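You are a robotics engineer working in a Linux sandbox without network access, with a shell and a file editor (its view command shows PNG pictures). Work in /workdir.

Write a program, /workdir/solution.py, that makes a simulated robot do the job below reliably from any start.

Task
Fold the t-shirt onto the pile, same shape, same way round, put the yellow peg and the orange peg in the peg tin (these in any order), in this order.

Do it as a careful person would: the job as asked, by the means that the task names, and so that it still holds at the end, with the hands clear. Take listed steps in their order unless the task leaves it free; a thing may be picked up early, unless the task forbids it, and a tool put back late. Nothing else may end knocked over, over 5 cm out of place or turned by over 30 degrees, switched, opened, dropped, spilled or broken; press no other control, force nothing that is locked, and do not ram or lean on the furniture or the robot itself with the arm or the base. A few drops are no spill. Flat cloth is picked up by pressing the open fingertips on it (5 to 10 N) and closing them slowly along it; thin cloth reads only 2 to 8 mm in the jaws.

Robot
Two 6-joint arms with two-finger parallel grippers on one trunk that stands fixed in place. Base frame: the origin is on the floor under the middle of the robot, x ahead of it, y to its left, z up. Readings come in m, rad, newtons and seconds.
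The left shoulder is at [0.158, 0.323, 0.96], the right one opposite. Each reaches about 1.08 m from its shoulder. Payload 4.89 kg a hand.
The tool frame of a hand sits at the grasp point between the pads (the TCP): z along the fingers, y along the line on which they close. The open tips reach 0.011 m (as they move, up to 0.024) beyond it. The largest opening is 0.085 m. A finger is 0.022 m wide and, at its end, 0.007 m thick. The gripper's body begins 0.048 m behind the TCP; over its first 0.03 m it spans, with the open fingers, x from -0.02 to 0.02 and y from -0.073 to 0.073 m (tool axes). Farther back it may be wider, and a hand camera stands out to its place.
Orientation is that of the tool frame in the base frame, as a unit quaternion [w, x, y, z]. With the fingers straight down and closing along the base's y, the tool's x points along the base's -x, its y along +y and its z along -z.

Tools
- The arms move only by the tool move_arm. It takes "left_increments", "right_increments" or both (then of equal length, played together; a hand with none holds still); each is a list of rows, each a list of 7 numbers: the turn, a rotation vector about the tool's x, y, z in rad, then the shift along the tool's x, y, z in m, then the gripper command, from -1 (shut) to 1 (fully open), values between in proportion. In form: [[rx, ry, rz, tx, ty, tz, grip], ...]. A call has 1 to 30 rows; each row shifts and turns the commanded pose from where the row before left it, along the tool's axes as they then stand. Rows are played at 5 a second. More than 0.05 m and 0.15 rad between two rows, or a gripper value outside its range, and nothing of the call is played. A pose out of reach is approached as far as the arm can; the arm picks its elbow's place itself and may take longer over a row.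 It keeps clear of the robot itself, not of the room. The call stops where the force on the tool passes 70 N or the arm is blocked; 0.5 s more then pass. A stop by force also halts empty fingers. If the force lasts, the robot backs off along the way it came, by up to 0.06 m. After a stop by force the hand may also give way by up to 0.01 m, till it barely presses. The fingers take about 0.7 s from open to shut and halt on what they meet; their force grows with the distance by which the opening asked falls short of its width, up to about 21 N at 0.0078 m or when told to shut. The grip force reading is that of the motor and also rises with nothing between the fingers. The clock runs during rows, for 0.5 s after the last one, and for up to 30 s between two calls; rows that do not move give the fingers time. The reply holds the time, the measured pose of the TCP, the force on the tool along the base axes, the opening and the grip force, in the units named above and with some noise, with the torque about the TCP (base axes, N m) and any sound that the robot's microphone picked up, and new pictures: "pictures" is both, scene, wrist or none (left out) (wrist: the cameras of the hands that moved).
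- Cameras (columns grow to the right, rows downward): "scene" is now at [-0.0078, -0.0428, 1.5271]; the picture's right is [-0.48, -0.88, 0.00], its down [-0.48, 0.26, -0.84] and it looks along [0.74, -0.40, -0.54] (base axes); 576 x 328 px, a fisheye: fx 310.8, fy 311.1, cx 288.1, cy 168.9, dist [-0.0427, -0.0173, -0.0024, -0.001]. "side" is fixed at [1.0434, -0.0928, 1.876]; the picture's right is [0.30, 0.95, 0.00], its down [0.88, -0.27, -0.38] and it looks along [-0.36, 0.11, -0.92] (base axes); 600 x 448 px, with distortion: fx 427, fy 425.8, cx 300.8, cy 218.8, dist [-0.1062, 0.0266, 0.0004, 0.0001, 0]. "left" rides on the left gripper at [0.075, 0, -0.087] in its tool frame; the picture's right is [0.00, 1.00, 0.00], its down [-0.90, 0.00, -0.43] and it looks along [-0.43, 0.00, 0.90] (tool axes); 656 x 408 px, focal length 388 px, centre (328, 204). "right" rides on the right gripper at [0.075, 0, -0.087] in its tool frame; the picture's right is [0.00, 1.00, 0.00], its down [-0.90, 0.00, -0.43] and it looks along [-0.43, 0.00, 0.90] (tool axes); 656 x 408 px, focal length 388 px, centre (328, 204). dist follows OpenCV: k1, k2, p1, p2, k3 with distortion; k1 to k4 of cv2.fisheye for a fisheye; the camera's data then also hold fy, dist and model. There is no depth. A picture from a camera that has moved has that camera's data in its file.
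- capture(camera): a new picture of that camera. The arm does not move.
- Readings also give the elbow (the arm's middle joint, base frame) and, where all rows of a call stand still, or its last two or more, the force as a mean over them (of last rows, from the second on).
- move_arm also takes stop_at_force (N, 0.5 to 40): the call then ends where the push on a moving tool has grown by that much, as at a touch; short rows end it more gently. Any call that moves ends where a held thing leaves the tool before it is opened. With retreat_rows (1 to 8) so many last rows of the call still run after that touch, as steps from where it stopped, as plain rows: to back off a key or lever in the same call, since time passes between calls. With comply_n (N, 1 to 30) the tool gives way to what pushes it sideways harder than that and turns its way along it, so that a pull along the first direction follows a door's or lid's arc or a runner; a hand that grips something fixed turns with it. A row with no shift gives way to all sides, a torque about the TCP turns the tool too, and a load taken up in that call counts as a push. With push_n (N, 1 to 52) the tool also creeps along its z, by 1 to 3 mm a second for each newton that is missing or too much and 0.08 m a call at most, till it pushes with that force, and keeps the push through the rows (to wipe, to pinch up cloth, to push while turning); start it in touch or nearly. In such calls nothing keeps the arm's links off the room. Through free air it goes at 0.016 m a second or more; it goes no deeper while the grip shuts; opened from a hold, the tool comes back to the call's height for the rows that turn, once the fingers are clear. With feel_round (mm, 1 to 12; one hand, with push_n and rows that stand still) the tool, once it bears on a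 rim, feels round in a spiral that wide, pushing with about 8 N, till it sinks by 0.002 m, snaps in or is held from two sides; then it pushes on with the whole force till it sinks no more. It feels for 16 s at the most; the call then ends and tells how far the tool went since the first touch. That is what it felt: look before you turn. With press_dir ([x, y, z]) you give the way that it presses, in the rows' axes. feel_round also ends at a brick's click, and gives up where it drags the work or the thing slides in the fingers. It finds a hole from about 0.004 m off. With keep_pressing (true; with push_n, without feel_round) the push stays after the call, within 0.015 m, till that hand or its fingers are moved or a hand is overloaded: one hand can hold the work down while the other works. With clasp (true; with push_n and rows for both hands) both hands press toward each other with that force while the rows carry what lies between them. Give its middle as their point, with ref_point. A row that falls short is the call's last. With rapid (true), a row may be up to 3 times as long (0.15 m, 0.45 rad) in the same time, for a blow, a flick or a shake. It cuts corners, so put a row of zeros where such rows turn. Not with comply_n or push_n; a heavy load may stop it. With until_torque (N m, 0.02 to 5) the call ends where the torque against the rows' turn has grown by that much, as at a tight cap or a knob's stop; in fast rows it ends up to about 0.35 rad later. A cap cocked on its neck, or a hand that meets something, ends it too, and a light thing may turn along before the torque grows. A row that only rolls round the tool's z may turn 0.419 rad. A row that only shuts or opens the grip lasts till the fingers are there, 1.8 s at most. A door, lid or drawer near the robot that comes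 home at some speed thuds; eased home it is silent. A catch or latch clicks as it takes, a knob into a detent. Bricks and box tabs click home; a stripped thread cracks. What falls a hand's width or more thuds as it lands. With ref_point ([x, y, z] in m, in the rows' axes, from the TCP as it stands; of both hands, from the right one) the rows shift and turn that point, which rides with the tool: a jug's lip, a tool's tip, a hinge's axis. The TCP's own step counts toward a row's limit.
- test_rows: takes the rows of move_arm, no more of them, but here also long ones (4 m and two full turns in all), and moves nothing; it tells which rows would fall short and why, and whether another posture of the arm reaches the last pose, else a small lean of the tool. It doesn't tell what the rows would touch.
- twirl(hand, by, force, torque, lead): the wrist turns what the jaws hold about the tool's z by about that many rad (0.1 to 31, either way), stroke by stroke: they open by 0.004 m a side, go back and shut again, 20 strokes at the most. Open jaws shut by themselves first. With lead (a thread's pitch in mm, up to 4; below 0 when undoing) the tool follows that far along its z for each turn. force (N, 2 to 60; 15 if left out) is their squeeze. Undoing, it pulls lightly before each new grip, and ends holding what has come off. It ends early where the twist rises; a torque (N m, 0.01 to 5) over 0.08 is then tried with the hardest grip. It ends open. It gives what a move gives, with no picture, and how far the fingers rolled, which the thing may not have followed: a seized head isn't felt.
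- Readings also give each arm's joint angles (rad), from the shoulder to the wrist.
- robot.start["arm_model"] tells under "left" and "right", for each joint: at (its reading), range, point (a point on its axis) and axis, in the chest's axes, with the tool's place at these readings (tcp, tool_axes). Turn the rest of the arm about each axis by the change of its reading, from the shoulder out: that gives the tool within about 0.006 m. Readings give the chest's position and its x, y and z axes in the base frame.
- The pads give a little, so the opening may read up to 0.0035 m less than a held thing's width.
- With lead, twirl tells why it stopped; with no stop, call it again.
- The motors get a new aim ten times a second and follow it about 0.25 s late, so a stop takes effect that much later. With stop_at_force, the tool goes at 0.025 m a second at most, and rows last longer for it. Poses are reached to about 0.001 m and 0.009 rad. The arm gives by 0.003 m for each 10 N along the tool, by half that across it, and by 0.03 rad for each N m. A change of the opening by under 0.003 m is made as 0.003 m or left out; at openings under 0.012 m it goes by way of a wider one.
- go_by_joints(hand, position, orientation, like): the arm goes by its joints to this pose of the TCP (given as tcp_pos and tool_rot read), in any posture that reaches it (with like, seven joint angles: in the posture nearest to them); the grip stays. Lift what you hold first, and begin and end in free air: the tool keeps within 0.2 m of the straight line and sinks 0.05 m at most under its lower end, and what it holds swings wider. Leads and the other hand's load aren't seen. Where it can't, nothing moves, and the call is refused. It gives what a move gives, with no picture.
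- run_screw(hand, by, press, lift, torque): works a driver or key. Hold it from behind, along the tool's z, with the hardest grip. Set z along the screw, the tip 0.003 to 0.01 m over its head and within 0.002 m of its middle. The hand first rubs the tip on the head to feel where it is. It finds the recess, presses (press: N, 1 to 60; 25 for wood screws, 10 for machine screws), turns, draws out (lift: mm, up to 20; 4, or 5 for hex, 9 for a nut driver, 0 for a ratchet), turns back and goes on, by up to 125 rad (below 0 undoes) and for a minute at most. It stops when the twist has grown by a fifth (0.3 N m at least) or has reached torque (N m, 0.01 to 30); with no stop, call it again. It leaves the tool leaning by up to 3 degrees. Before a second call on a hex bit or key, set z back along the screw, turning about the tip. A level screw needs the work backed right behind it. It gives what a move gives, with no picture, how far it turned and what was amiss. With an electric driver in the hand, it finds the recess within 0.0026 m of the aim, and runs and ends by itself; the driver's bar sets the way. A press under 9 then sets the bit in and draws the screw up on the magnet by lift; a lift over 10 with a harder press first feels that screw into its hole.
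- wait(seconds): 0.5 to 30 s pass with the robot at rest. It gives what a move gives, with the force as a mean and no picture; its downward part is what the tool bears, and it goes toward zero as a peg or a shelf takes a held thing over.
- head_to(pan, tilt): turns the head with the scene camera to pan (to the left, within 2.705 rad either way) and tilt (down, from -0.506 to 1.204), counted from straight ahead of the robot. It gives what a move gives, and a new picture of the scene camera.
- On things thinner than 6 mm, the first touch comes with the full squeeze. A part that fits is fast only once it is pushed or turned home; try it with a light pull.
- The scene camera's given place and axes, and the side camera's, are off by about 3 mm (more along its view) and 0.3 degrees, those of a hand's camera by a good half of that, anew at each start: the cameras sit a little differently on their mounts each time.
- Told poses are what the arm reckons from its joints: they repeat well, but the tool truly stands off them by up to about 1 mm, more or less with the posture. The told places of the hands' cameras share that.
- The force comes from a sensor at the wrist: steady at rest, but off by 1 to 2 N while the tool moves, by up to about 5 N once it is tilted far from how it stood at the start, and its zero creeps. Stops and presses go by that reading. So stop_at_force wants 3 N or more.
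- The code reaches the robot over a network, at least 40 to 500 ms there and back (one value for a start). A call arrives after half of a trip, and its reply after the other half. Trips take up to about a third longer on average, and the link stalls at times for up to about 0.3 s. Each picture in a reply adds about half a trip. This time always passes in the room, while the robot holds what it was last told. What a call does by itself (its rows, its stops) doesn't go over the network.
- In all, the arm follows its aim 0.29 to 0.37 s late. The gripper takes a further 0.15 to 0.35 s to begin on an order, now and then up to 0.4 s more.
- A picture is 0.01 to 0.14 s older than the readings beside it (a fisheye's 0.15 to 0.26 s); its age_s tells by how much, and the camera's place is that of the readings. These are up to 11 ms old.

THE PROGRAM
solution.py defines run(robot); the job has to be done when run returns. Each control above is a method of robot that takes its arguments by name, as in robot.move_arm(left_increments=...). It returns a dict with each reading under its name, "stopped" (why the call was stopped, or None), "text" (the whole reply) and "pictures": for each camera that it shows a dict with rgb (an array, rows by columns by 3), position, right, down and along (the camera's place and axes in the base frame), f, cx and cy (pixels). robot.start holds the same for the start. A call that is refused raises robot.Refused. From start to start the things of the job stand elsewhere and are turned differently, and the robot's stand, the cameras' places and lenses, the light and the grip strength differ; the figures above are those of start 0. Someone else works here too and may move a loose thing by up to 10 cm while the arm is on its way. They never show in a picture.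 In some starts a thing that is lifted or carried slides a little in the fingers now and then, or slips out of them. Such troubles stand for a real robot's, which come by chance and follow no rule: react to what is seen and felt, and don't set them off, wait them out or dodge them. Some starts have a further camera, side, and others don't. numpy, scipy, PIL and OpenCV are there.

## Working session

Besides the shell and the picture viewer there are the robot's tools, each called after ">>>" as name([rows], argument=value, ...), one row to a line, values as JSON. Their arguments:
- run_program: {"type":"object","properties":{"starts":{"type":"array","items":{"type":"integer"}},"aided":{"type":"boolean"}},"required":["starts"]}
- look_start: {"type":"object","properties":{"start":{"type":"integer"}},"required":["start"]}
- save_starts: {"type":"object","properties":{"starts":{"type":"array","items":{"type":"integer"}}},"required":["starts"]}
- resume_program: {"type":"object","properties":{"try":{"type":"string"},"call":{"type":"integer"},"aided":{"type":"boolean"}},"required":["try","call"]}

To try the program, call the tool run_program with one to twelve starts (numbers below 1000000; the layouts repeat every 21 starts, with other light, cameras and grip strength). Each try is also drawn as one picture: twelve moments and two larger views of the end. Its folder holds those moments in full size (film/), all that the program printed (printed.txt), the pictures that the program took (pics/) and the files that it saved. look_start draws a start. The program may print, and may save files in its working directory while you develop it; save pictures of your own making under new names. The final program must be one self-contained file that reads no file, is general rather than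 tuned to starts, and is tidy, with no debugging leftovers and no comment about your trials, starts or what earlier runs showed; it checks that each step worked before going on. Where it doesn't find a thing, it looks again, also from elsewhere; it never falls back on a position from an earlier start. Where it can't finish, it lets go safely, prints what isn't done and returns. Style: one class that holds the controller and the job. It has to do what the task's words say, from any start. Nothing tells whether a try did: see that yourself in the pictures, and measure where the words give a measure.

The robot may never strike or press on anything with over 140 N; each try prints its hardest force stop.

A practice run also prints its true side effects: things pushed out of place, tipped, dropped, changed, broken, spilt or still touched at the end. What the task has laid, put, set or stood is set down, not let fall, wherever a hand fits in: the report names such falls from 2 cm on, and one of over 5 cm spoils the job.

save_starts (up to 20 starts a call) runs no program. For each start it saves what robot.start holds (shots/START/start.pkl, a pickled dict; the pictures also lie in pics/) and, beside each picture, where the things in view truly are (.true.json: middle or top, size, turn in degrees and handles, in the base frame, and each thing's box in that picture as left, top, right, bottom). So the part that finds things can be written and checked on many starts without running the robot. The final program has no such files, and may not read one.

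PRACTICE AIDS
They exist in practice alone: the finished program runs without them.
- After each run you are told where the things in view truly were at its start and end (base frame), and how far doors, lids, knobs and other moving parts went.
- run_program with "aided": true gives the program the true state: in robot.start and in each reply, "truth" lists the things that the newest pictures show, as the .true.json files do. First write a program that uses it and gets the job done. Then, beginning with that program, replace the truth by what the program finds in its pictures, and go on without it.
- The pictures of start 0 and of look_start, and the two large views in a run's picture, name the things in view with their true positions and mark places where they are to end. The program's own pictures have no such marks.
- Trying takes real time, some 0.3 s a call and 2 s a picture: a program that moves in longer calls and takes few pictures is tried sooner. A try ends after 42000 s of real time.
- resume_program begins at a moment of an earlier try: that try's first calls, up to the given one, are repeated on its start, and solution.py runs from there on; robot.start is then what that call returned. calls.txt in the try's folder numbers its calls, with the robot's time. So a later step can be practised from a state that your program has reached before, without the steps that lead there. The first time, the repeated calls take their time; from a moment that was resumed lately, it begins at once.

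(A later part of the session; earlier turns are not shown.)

View /workdir/v/s.png

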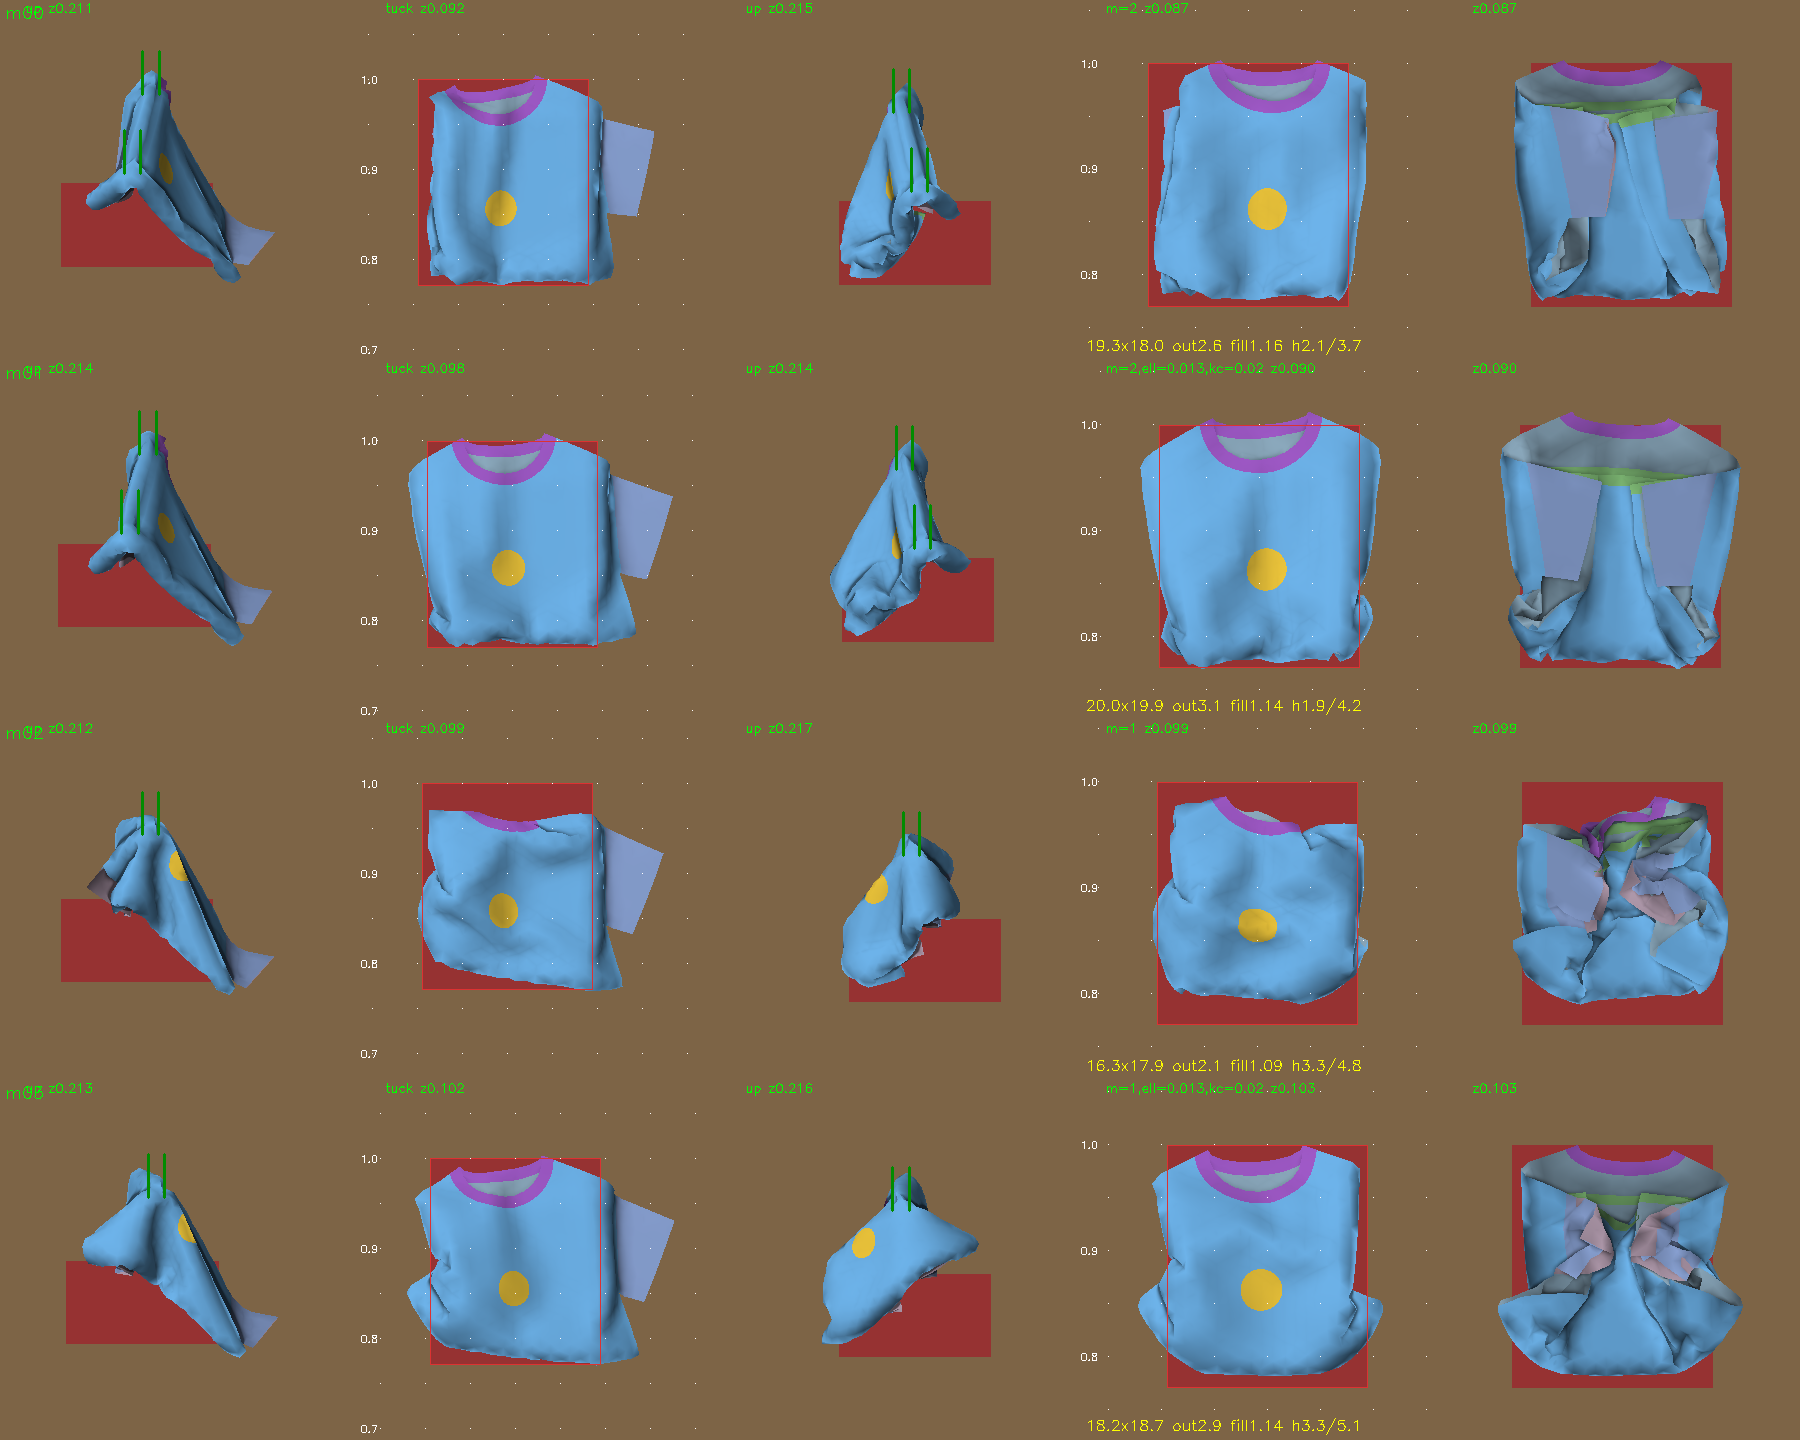

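```bash
cd /workdir; ls dev runs; cat dev/lib.py
```

```text
dev:
cam.py
cloth.py
e1.py
e2.py
e3.py
e4.py
e5.py
fake.py
grid.py
h.py
jit.py
lib.py
many.sh
sheet.py
simrobot.py
t1.py
t2.py
t3.py
top.py

runs:
003_start0
004_start10
004_start12
004_start14
005_start10
006_start10
006_start12
006_start14
006_start24
006_start3
006_start31
007_start14
import numpy as np, cv2, time
from scipy.spatial.transform import Rotation as Rot
np.set_printoptions(precision=3,suppress=True,linewidth=200)
DOWN=np.array([[-1.,0,0],[0,1,0],[0,0,-1]])
HANDS=('left','right'); ZT=0.74
SG={'left':1,'right':-1}
D=np.radians
def Rz(a): return Rot.from_rotvec([0,0,a]).as_matrix()
def U(a): return np.array([np.cos(a),np.sin(a)])
def ang(v): return np.arctan2(v[1],v[0])
def wrap(a,about=0,period=2*np.pi): return about+(a-about+period/2)%period-period/2
def ext(w): return 0.024-(0.0572-np.sqrt(0.0572**2-(max(w/2-0.005,0))**2))
def P(xy,z,yaw,tilt=0,head=None,w=0.):
    """tip pose: x,y,height over table,yaw,lean x,lean y,width"""
    l=tilt*U(yaw if head is None else head)
    return np.array([xy[0],xy[1],z,yaw,l[0],l[1],w],float)
def mod(p,xy=None,z=None,w=None,yaw=None,dxy=None,dz=0):
    p=p.copy()
    if xy is not None: p[:2]=xy
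    if dxy is not None: p[:2]+=dxy
    if z is not None: p[2]=z
    if w is not None: p[6]=w
    if yaw is not None: p[3]=yaw
    p[2]+=dz
    return p
def frame(p):
    R=Rot.from_rotvec([p[5],-p[4],0]).as_matrix()@Rz(p[3])@DOWN
    return np.array([p[0],p[1],ZT+p[2]])-ext(p[6])*R[:,2],R
def unframe(t,R,w,about):
    z=R[:,2]; a=np.arccos(np.clip(-z[2],-1,1)); l=z[:2]/max(np.linalg.norm(z[:2]),1e-9)*a
    Y=Rot.from_rotvec([-l[1],l[0],0]).as_matrix()@R@DOWN.T
    tip=t+ext(w)*z
    return np.array([tip[0],tip[1],tip[2]-ZT,wrap(np.arctan2(Y[1,0],Y[0,0]),about),l[0],l[1],w])
def posture(h,pose):
    p,R=frame(pose); sg=-SG[h]
    b=np.array([0.06,-0.42*sg,0.96]); z=R[:,2]; W=p-0.242*z; d=W-b; r=np.hypot(d[0],d[1])
    a=np.arctan2(d[1],d[0])-sg*np.arcsin(min(0.134/r,1)); n=np.array([-np.sin(a),np.cos(a),0])
    u=np.cross(z,n); sn=np.linalg.norm(u); u/=sn; C=W-0.1*u-sg*0.134*n
    return dict(margin=0.817-np.linalg.norm(C-b),sing=sn,C=C,q6=sg*np.arctan2(u@R[:,1],-u@R[:,0]))
def heading(h,xy): return ang(np.array(xy[:2])-[0.06,0.42*SG[h]])
def leaned(h,p,least=0,most=50,margin=0.012,head=None):
    """lean about the closing axis as little as reach allows"""
    head=wrap(p[3],heading(h,p),np.pi) if head is None else head
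    for t in np.arange(least,most+1,2.5):
        q=p.copy(); q[4:6]=D(t)*U(head)
        if posture(h,q)['margin']>margin: break
    return q
def reachable(h,p,margin=0.012,most=80):
    """add lean toward the arm's heading till the pose is in reach"""
    q=p.copy(); d=U(heading(h,p))
    while posture(h,q)['margin']<margin and np.linalg.norm(q[4:6])<D(most): q[4:6]+=D(2)*d
    return q
class B:
    def __init__(s,robot):
        s.r=robot; s.last=robot.start; s.t0=time.time(); s.truth=robot.start.get('truth'); s.cmd={}
        for h in HANDS:
            w=robot.start[h+'_opening']; s.cmd[h]=unframe(*s.pose(h),min(w,0.085) if w>0.014 else 0.,0)
    def pose(s,h):
        q=s.last[h+'_tool_rot']; return np.array(s.last[h+'_tcp_pos']),Rot.from_quat([q[1],q[2],q[3],q[0]]).as_matrix()
    def log(s,*a): print(f"[{s.last['time_s']:.1f} | {time.time()-s.t0:.0f}]",*a,flush=True)
    def thing(s,n): return [t for t in s.truth if n in t['name']][0]
    def state(s,tag=''):
        L=s.last
        s.log(tag,*[f"{h[0]}: p{np.array(L[h+'_tcp_pos'])} F{np.array(L[h+'_ft_force'])} o{L[h+'_opening']} g{L[h+'_grasp_force']}" for h in HANDS if h+'_tcp_pos' in L])
        for t in L.get('truth') or []:
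            if 'sky' in t['name']: s.save('    ',*[v for k,v in t.items() if k in('own_corners','neck','lies_open','top_z')])
    def save(s,*a): print(*a)
    def call(s,name,tag='',**k):
        r=getattr(s.r,name)(**k); s.last={**s.last,'truth':None,**r}; s.truth=r.get('truth') or s.truth
        for l in r['text'].split('\n'):
            if not l.startswith(('time_s','left_','right_','chest','head pan','left joints','right joints','taken')): print('   !',l[:300])
        if name!='capture': s.state(name+' '+tag)
        return r
    def path(s,*steps,pics='none',tag='',**kw):
        hs=[h for h in HANDS if any(h in st for st in steps)]; rows={h:[] for h in hs}; rapid=False
        for st in steps:
            v=st.get('v',0.048); N=st.get('n',1)
            goal={h:s.cmd[h] if st.get(h) is None else st[h] for h in hs}
            for h in hs:
                d=goal[h]-s.cmd[h]
                N=max(N,int(np.ceil(np.linalg.norm(frame(goal[h])[0]-frame(s.cmd[h])[0])/v-1e-6)),int(np.ceil(np.linalg.norm(d[3:6])/st.get('r',max(v,0.048)*2.9)-1e-6)))
                k=posture(h,goal[h])
                if k['margin']<0.003 or k['sing']<0.3 or abs(k['q6'])>3.0: print('   ? reach',h,goal[h],k)
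            for h in hs:
                p0,R0=frame(s.cmd[h])
                for i in range(1,N+1):
                    q=s.cmd[h]+(goal[h]-s.cmd[h])*i/N; p,R=frame(q); rv=Rot.from_matrix(R0.T@R).as_rotvec(); t=R0.T@(p-p0)
                    rows[h].append([float(x) for x in (*rv,*t,np.clip(q[6]/0.0425-1,-1,1))]); p0,R0=p,R
                    rapid|=np.linalg.norm(t)>0.0499 or np.linalg.norm(rv)>0.1499
                s.cmd[h]=goal[h]
        N=len(rows[hs[0]])
        if rapid: kw['rapid']=True
        for i in range(0,N,30):
            r=s.call('move_arm',f'{tag} ({min(30,N-i)} rows{" R" if rapid else ""})',**{h+'_increments':rows[h][i:i+30] for h in hs},pictures=pics if i+30>=N else 'none',**kw)
            if r['stopped']: break
        for h in hs:
            if r['stopped'] or np.linalg.norm(s.pose(h)[0]-frame(s.cmd[h])[0])>0.01: s.cmd[h]=unframe(*s.pose(h),s.cmd[h][6],s.cmd[h][3])
        return r
    def cap(s,c):
        try: return s.call('capture',c,camera=c)['pictures'][c]
        except s.r.Refused: pass
    def pinch(s,G,press=0.0005,n=4,hover=0.05,wait=3):
        """G: hand -> (open pose on the table, shift of the tip while closing)"""
        def at(h,z,f):
            p,shift=G[h]; R=frame(p)[1]
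            return mod(p,z=z+0.011*abs(R[2,0]),w=p[6]*(1-f),dxy=np.asarray(shift)*f)
        st=[{h:at(h,hover,0) for h in G}|{'v':0.12},{h:at(h,0.007,0) for h in G},{h:at(h,-press,0) for h in G}|{'n':2}]
        st+=[{h:at(h,-press,1) for h in G}|{'n':n},{'n':wait}]
        return st
def heap(b,pts):
    t=b.thing('sky'); c=np.array(t['centre'][:2]); n=np.array(t['neck'][:2])-c
    a=np.arctan2(n[1],n[0])-np.arctan2(0.112,0.027)
    return (np.array(pts)-[0.887,-0.328])@Rz(a)[:2,:2].T+c,a
```

```bash
cd /workdir; cat dev/e4.py; cat dev/t3.py; cat dev/h.py; cat runs/006_start24/calls.txt
```

```text
VAR={0.5195:dict(edge=0.6,yc=-0.06,pile=(0.815,-0.455,15),dz=0.0,swing=0,one=0),
     0.5599:dict(edge=0.6,yc=-0.06,pile=(0.815,-0.455,15),dz=0.05,swing=1,one=1),
     0.5246:dict(edge=0.7,yc=-0.04,pile=(0.93,-0.41,-4),dz=0.05,swing=1,one=0),
     0.6371:dict(edge=0.7,yc=-0.04,pile=(0.93,-0.41,-4),dz=0.025,swing=2,one=1),
     0.6345:dict(edge=0.6,yc=-0.07,pile=(0.83,-0.43,-10),dz=0.08,swing=2,one=0)}
def run(robot):
    b=B(robot); V=VAR.get(robot.start['left_tcp_pos'][0])
    if V is None: return timing(b)
    print(V); edge,yc=V['edge'],V['yc']
    b.call('head_to',pan=0.0,tilt=0.62)
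    two=lambda f,**k:{h:f(h,SG[h]) for h in HANDS}|k
    cur=lambda f,**k:{h:f(b.cmd[h],SG[h]) for h in HANDS}|k
    def look(x,y,z,pre=(),tag='look'):
        b.path(*pre,{'left':P((edge-0.02,yc+0.36),0.22,0,w=0.085),'right':reachable('right',P((x,y),z,0,w=0.085)),'v':0.13},tag=tag,pics='wrist')
        return np.array(b.thing('sky')['own_corners'])[:,:2],np.array(b.thing('sky')['neck'][:2])
    # A
    (N,S),a=heap(b,[(0.887,-0.207),(0.95,-0.42)])
    G={'left':(leaned('left',P(N,0,a-D(89),w=0.05)),(0,0)),'right':(leaned('right',P(S,0,a-D(9),w=0.05)),(0,0))}
    hang=lambda x,z,dz,**k:two(lambda h,g:reachable(h,P((x,yc+g*0.13),z-g*dz/2,-g*D(70),D(40))),**k)
    b.path(*b.pinch(G,hover=0.08),two(lambda h,g:reachable(h,mod(G[h][0],z=0.15,w=0)),v=0.08),hang(edge+0.24,0.44,V['dz'],v=0.08),tag='pinch A',pics='scene')
    st=[hang(edge+0.28,0.34,V['dz']),hang(edge+0.06,0.12,V['dz']/2),hang(edge+0.02,0.025,0)]
    st+=[{h:mod(st[-1][h],w=0.04,dz=0.003) for h in HANDS}|{'n':2},{h:mod(st[-1][h],w=0.04,dz=0.003) for h in HANDS},{h:mod(st[-1][h],w=0.05,dz=0.1,dxy=(-0.02,0.05*SG[h])) for h in HANDS}|{'v':0.06}]
    c,neck=look(edge+0.08,yc,0.4,st,'lay A')
    # B
    H={'left':c[1],'right':c[0]}; e=ang(H['left']-H['right'])-np.pi/2; G={}
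    for h in HANDS:
        out=e+SG[h]*D(45)
        G[h]=(leaned(h,P(H[h]-0.025*U(out),0,e+SG[h]*D(135),w=0.045)),-0.018*U(out))
    half=0.135
    hold=lambda x,z,yaw=100,t=35,hd=60,**k:two(lambda h,g:reachable(h,P((x,yc+g*half),z,g*D(yaw),D(t),-g*D(hd)),margin=0.008),**k)
    x0=edge+0.1 if V['swing'] else edge+0.35
    b.path(*b.pinch(G),two(lambda h,g:reachable(h,mod(G[h][0],z=0.12,w=0,dxy=G[h][1]-[0.03,0])),v=0.06),hold(min(x0,0.85),0.49,t=55,hd=35,v=0.08),{'n':2},tag='pinch B',pics='both')
    if V['swing']==0: st=[hold(1.04,0.47,t=55,hd=35),hold(1.04,0.425,t=55,hd=35),hold(edge+0.1,0.1,60,30,80)]
    if V['swing']==1: st=[hold(edge+0.1,0.49,t=55,hd=35),hold(1.02,0.46,t=55,hd=35,v=0.11),hold(0.92,0.30,t=55,hd=35,v=0.1),hold(edge+0.1,0.1,60,30,80,v=0.07)]
    if V['swing']==2: st=[hold(edge-0.08,0.49,t=55,hd=35,v=0.1),hold(1.0,0.45,t=55,hd=35,v=0.14),hold(0.92,0.27,t=55,hd=35,v=0.12),hold(edge+0.1,0.1,60,30,80,v=0.07)]
    b.path(*st,hold(edge+0.04,0.02,45,25,90),tag='lay B',pics='scene'); b.cap('side')
    fin=lambda u,z,yaw,w=0,**k:two(lambda h,g:P((edge+0.04,yc+g*u),z,g*D(yaw),D(30),-g*D(90),w),**k)
    c,neck=look(edge+0.16,yc,0.42,[fin(0.1,0.05,0,r=0.3),fin(0.05,0.025,-45,r=0.3),fin(0.05,0.028,-45,0.025,n=2),{'n':1},fin(0.09,0.11,-45,0.025)],'corners in')
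    b.cap('side')
    # C
    mid=(c[0]+c[1])/2; mid[1]=yc; ax=(neck-mid)/np.linalg.norm(neck-mid); e=ang(ax); lf=U(e+np.pi/2); G={}; T={}
    for h,k in (('left',2),('right',3)):
        g=SG[h]; p=c[k]-0.035*ax-g*0.03*lf; u=g*(p-neck)@lf
        print(h,'sleeve u',u,'v',(neck-c[k])@ax)
        G[h]=(leaned(h,P(p,0,e,w=0.045),most=35),-g*0.018*lf); q=p+G[h][1]; u-=0.018
        T[h]=[reachable(h,P(q-g*lf*f*2*(u-0.088),z,e,D(20)),most=45) for f,z in((0.2,0.05),(0.6,0.065),(1,0.02))]
        T[h]+=[mod(T[h][-1],w=0.03,dz=0.003),reachable(h,mod(T[h][-1],w=0.03,dz=0.1,dxy=(-0.05,g*0.03)))]
    b.path(*b.pinch(G),tag='pinch C',pics='wrist')
    L,R=T['left'],T['right']
    c,neck=look(edge+0.16,yc,0.42,[{'left':L[0]},{'left':L[1]},{'left':L[2]},{'left':L[3],'n':2},{'n':1},{'left':L[4],'v':0.06},
       {'left':P((edge+0.1,yc+0.3),0.15,0,w=0.03),'right':R[0],'v':0.13},{'right':R[1]},{'right':R[2]},{'right':R[3],'n':2},{'n':1},{'right':R[4],'v':0.06}],'sleeves')
    b.cap('side')
    # D
    mid=(c[0]+c[1])/2; ax=(neck-mid)/np.linalg.norm(neck-mid); e=ang(ax); lf=U(e+np.pi/2); Lg=(neck-mid)@ax; print('length',Lg)
    hs={'right':0.0} if V['one'] else {'left':0.062,'right':-0.062}
    def hp(h,s_,z,w=0):
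        if V['one']: return reachable(h,P(mid+s_*ax,z,e+D(90),0,w=w))
        return reachable(h,P(mid+s_*ax+hs[h]*lf,z,e-SG[h]*D(90),D(22),w=w))
    G={h:(hp(h,0.015,0,0.05),0.02*ax) for h in hs}
    b.path(*b.pinch(G),tag='pinch D',pics='wrist')
    drag=min(max(neck[0]-0.93,0),0.5)
    S_=lambda s_,z,w=0,**k:{h:hp(h,s_,z,w) for h in hs}|k
    end=Lg-drag-0.04
    c,neck=look(0.74,yc,0.3,[S_(0.035-drag,0.015),S_(0.1-drag,0.09),S_(0.22-drag,0.13),S_(end-0.05,0.07),S_(end,0.025),S_(end,0.028,0.03,n=2),{'n':1},S_(end-0.03,0.12,0.03,v=0.06)],'fold D')
    b.cap('side')
    # E
    r=b.cap('right'); cs=np.array(b.thing('sky')['corners'])[:,:2]; print('corners',cs)
    f=(cs-neck)@ax; near=cs[np.argsort(f)[:2]].mean(0); ln=(neck-near)@ax; print('packet length',ln)
    G={'right':(P(near+0.015*ax,0,e-D(90),w=0.065),0.025*ax)}
    b.path(*b.pinch(G),tag='pinch E',pics='wrist')
    px,py,pa=V['pile']; pa=D(pa); pd=U(pa); pc=np.array([px,py])
    R_=lambda xy,z,yaw,t=0,w=0,**k:{'right':reachable('right',P(xy,z,yaw,D(t),pa,w))}|k
    b.path(R_(near+0.08*ax,0.1,e-D(90)),R_(near+0.17*ax,0.24,e-D(90)),R_(near+0.15*ax,0.3,e-D(90)),R_(pc+0.06*pd,0.3,pa+D(90),10,r=0.3),{'n':2},tag='carry',pics='both'); b.cap('side')
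    b.path(R_(pc+0.125*pd,0.265,pa+D(90),25),R_(pc+0.115*pd,0.24,pa+D(90),25),R_(pc-0.03*pd,0.115,pa+D(90),45),R_(pc-0.085*pd,0.062,pa+D(90),55),R_(pc-0.085*pd,0.065,pa+D(90),55,0.025,n=2),{'n':1},R_(pc-0.14*pd,0.08,pa+D(90),55,0.025),tag='place',pics='scene')
    look(px-0.08,py,0.25); b.cap('side')
def timing(b):
    R=lambda x,y,z,yaw=0,t=0,w=0.05,**k:{'right':P((x,y),z,D(yaw),D(t),w=w)}|k
    L=lambda x,y,z,yaw=0,t=0,w=0.05,**k:{'left':P((x,y),z,D(yaw),D(t),w=w)}|k
    b.path(R(0.5,-0.3,0.3)|L(0.5,0.3,0.3),tag='go')
    b.path(R(0.5,-0.3,0.3,n=5),tag='still')
    b.path(R(0.5,-0.3,0.3,w=0,n=5),tag='close only')
    b.path(R(0.52,-0.3,0.3,w=0.05,n=5),tag='open w/ shift')
    b.path(R(0.52,-0.3,0.304,w=0.0,n=4),tag='close w/ tiny shift')
    b.path(R(0.52,-0.3,0.5,w=0.0),R(0.52,-0.3,0.3,w=0.0),tag='updown')
    b.path(R(0.52,-0.3,0.6,w=0.0,v=0.14),R(0.52,-0.3,0.3,w=0.0,v=0.14),tag='updown rapid')
    b.path(R(0.52,-0.3,0.3,120,w=0.0,v=0.14),tag='roll rapid')
    b.path(R(0.52,-0.3,0.3,90,45,w=0.0,v=0.14),tag='tilt rapid')
    b.path(R(0.6,-0.1,0.3,90,25,w=0.0)|L(0.6,0.1,0.3,-90,25,w=0),tag='near')
    b.path(R(0.6,-0.06,0.3,90,25,w=0.0)|L(0.6,0.06,0.3,-90,25,w=0),tag='nearer')
    b.path(R(0.8,-0.06,0.3,90,25,w=0.0)|L(0.8,0.06,0.3,-90,25,w=0),tag='along near')
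    b.path(R(0.8,-0.02,0.3,90,25,w=0.0)|L(0.8,0.02,0.3,-90,25,w=0),tag='nearest')
    b.path(R(0.7,-0.15,0.3,0,0,w=0.05)|L(0.7,0.15,0.3,0,0,w=0.05),tag='vertical')
    b.path(R(0.7,-0.06,0.3,0,0,w=0.05)|L(0.7,0.06,0.3,0,0,w=0.05),tag='vertical near')
    b.path(R(0.7,-0.3,0.3)|L(0.7,0.2,0.3),tag='apart')
    b.path(R(0.97,-0.3,0.3,0,25),tag='far')
    b.path(R(0.99,-0.3,0.1,0,10),tag='far down')
    b.path(R(0.6,-0.3,0.3),tag='back')
    t=[t for t in b.truth if t['name']=='peg tin'][0]; c=np.array(t.get('top',t.get('centre'))[:2]); a=wrap(D(t['yaw']),0,np.pi)
    rim=c+0.043*U(a+np.pi/2)
    b.path({'left':P(rim,0.1,a,w=0.04)},pics='wrist',tag='over tin')
    b.path({'left':P(rim,0.015,a,w=0.04)},{'left':P(rim,0.015,a,w=0)},pics='wrist',tag='tin grip')
    b.path({'left':P(rim,0.03,a)*[1,1,1,1,1,1,0]},{'left':P(rim+[-0.1,0.08],0.03,a)},{'n':3},pics='both',tag='tin carry')
    b.path({'left':P(rim+[-0.1,0.08],0.015,a)},{'left':P(rim+[-0.1,0.08],0.015,a,w=0.04)},{'left':P(rim+[-0.1,0.08],0.15,a,w=0.04)},pics='wrist',tag='tin down')
    b.path({'left':P(rim+[-0.1,0.08],0.015,a,w=0.04)},{'left':P(rim+[-0.1,0.08],0.015,a,w=0)},{'left':P(rim+[-0.1,0.08],0.03,a)},{'left':P(rim,0.03,a)},{'left':P(rim,0.015,a)},{'left':P(rim,0.015,a,w=0.04)},{'left':P(rim,0.15,a,w=0.04)},pics='wrist',tag='tin back')
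exec(open('/workdir/dev/h.py').read())
X=1.0; u0=O('u',0.068); Z=0.042
f0='/workdir/v/half_%s.pkl'%'_'.join(f'{k}{v}' for k,v in MAT.items())
if os.path.exists(f0): r.load(f0)
else:
    r.c.flat((X,0),0,1); r.run(0.3)
    pinch({h:(P((X-0.228,SG[h]*0.125),0,SG[h]*D(90),w=0.035),(0,0)) for h in HANDS})
    f=lambda x,z,t:two(lambda h,g:P((x,g*0.126),z,g*D(90),D(t),0))
    b.path(f(X-0.225,0.3,0),{'n':3}); x0=X-0.115; r.pile=[x0,0,0]
    b.path(f(x0+0.12,0.29,0),f(x0+0.12,0.255,10),f(x0,0.14,35),f(x0-0.085,0.065,50)); release(lambda h,g:(-0.05,0),up=0.03); r.save(f0)
def tuck(g,hs,u=u0):
    pinch({h:(P((X-v,g*u),0,0,w=O('pw',0.035)),(0,0)) for h,(v,top) in hs.items()},z=Z)
    f=lambda uu,k,zz,t:{h:P((X-v,g*(u+uu*top/0.15)),k*top+zz+Z,0,D(t),-g*D(90)) for h,(v,top) in hs.items()}
    b.path(f(-0.03,0.5,0,0),f(-0.085,1,0,0),{'n':2}); r.shot('up','front',size=0.45); b.path(f(-0.075,0.7,0,0),f(-0.035,0.25,0.005,O('t',40)*0.6),f(-0.005,0,0.018,O('t',40))); release(lambda h,g_:(0,g*0.04),up=0.04)
for g in(1,-1):
    m=O('m',2)
    if m==2: tuck(g,{'right':(0.05,O('top',0.15)),'left':(0.19,O('top2',0.11))})
    if m==1: tuck(g,{'right':(O('v',0.12),O('top',0.15))})
    if m==3: tuck(g,{'right':(0.08,O('top',0.15))}); r.shots.pop(); tuck(g,{'right':(0.18,0.09)})
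    if g==1: r.shot('tuck',size=0.4)
score(); r.shot('','below',size=0.34)
done()
import sys,os; sys.path.insert(0,'/workdir/dev')
from simrobot import *; from sheet import sheet
exec(open('/workdir/dev/lib.py').read().replace("print('   ? reach',h,goal[h],k)","pass"))
kw=eval('dict('+(sys.argv[2] if len(sys.argv)>2 else '')+')'); MAT={k:kw.pop(k) for k in list(kw) if k in('ell','mu','mut','h','drag','fric','quad','seam','ks','kc','L')}
O=lambda k,d:kw.get(k,d)
r=Sim(edge=0.2,pile=(0.85,-0.6,0),**MAT); b=B(r); b.state=lambda t='':b.log(t,r.c.nc,[(H.mode,len(getattr(H,'k',[])),getattr(H,'nl',0)) for H in r.h.values()])
two=lambda f,**k:{h:f(h,SG[h]) for h in HANDS}|k
cur=lambda f,**k:{h:f(b.cmd[h],SG[h]) for h in HANDS}|k
def jump(**ps):
    for h,p in ps.items():
        H=r.h[h]; t,R=frame(p); H.cp,H.p,H.p1=t.copy(),t.copy(),t.copy(); H.cR=H.R=H.R1=Rot.from_matrix(R); H.w=H.cw=p[6]; b.cmd[h]=p; H.cool=-1
    b.last=r.rep()
def pinch(G,z=0):
    jump(**{h:mod(G[h][0],z=0.09) for h in G}); st=b.pinch(G,press=0.0005-z,hover=0.05+z); b.path(*st)
def release(back,w=0.025,tag='',up=0.08,hs=HANDS):
    hs=[h for h in hs if r.h[h].mode]
    b.path({h:mod(b.cmd[h],w=w) for h in hs}|{'n':2},{'n':1},{h:mod(b.cmd[h],dz=up,dxy=back(h,SG[h])) for h in hs})
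    jump(**{h:P((0.3,SG[h]*0.5),0.4,0,w=0.05) for h in hs}); r.run(0.6)
    if tag: r.shot(tag,size=0.45)
def pt(u,v,sd=0): return r.c.x[r.c.find(u,v,sd),:2].copy()
def score():
    x=r.c.x[:,:3]; c=x.mean(0); n=300; k=n/0.45
    im,m,z,ids=r.c.draw(lambda p:(p-c)*[k,k,-1]+[n/2,n/2,2],n,n,(0,0,-1)); z=2-z+c[2]-r.support(c)
    lo,hi=np.percentile(x[:,:2],[2,98],axis=0); out=max((lo-x[:,:2].min(0)).max(),(x[:,:2].max(0)-hi).max()); fill=m.sum()/k/k/np.prod(hi-lo)
    t=f'{(hi-lo)[0]*100:.1f}x{(hi-lo)[1]*100:.1f} out{out*100:.1f} fill{fill:.2f} h{np.median(z[m])*100:.1f}/{np.percentile(z[m],95)*100:.1f}'
    im=r.shot(sys.argv[2],size=0.34); cv2.putText(im,t,(5,350),0,0.5,(0,255,255)); print(t)
def done(): cv2.imwrite(f'/workdir/v/{sys.argv[1]}.png',np.hstack(r.shots))
1 1.3 s head_to
2 13.4 s move_arm
3 19.1 s move_arm
4 25.9 s move_arm
5 30.0 s move_arm
6 30.2 s capture
7 34.4 s move_arm
8 34.6 s capture
9 39.1 s move_arm
10 46.4 s move_arm
11 46.7 s capture
12 50.5 s move_arm
13 56.6 s move_arm
14 56.9 s capture
15 57.1 s capture
16 61.8 s move_arm
17 68.0 s move_arm
18 68.2 s capture
19 72.2 s move_arm
20 74.1 s move_arm
21 74.3 s capture
```

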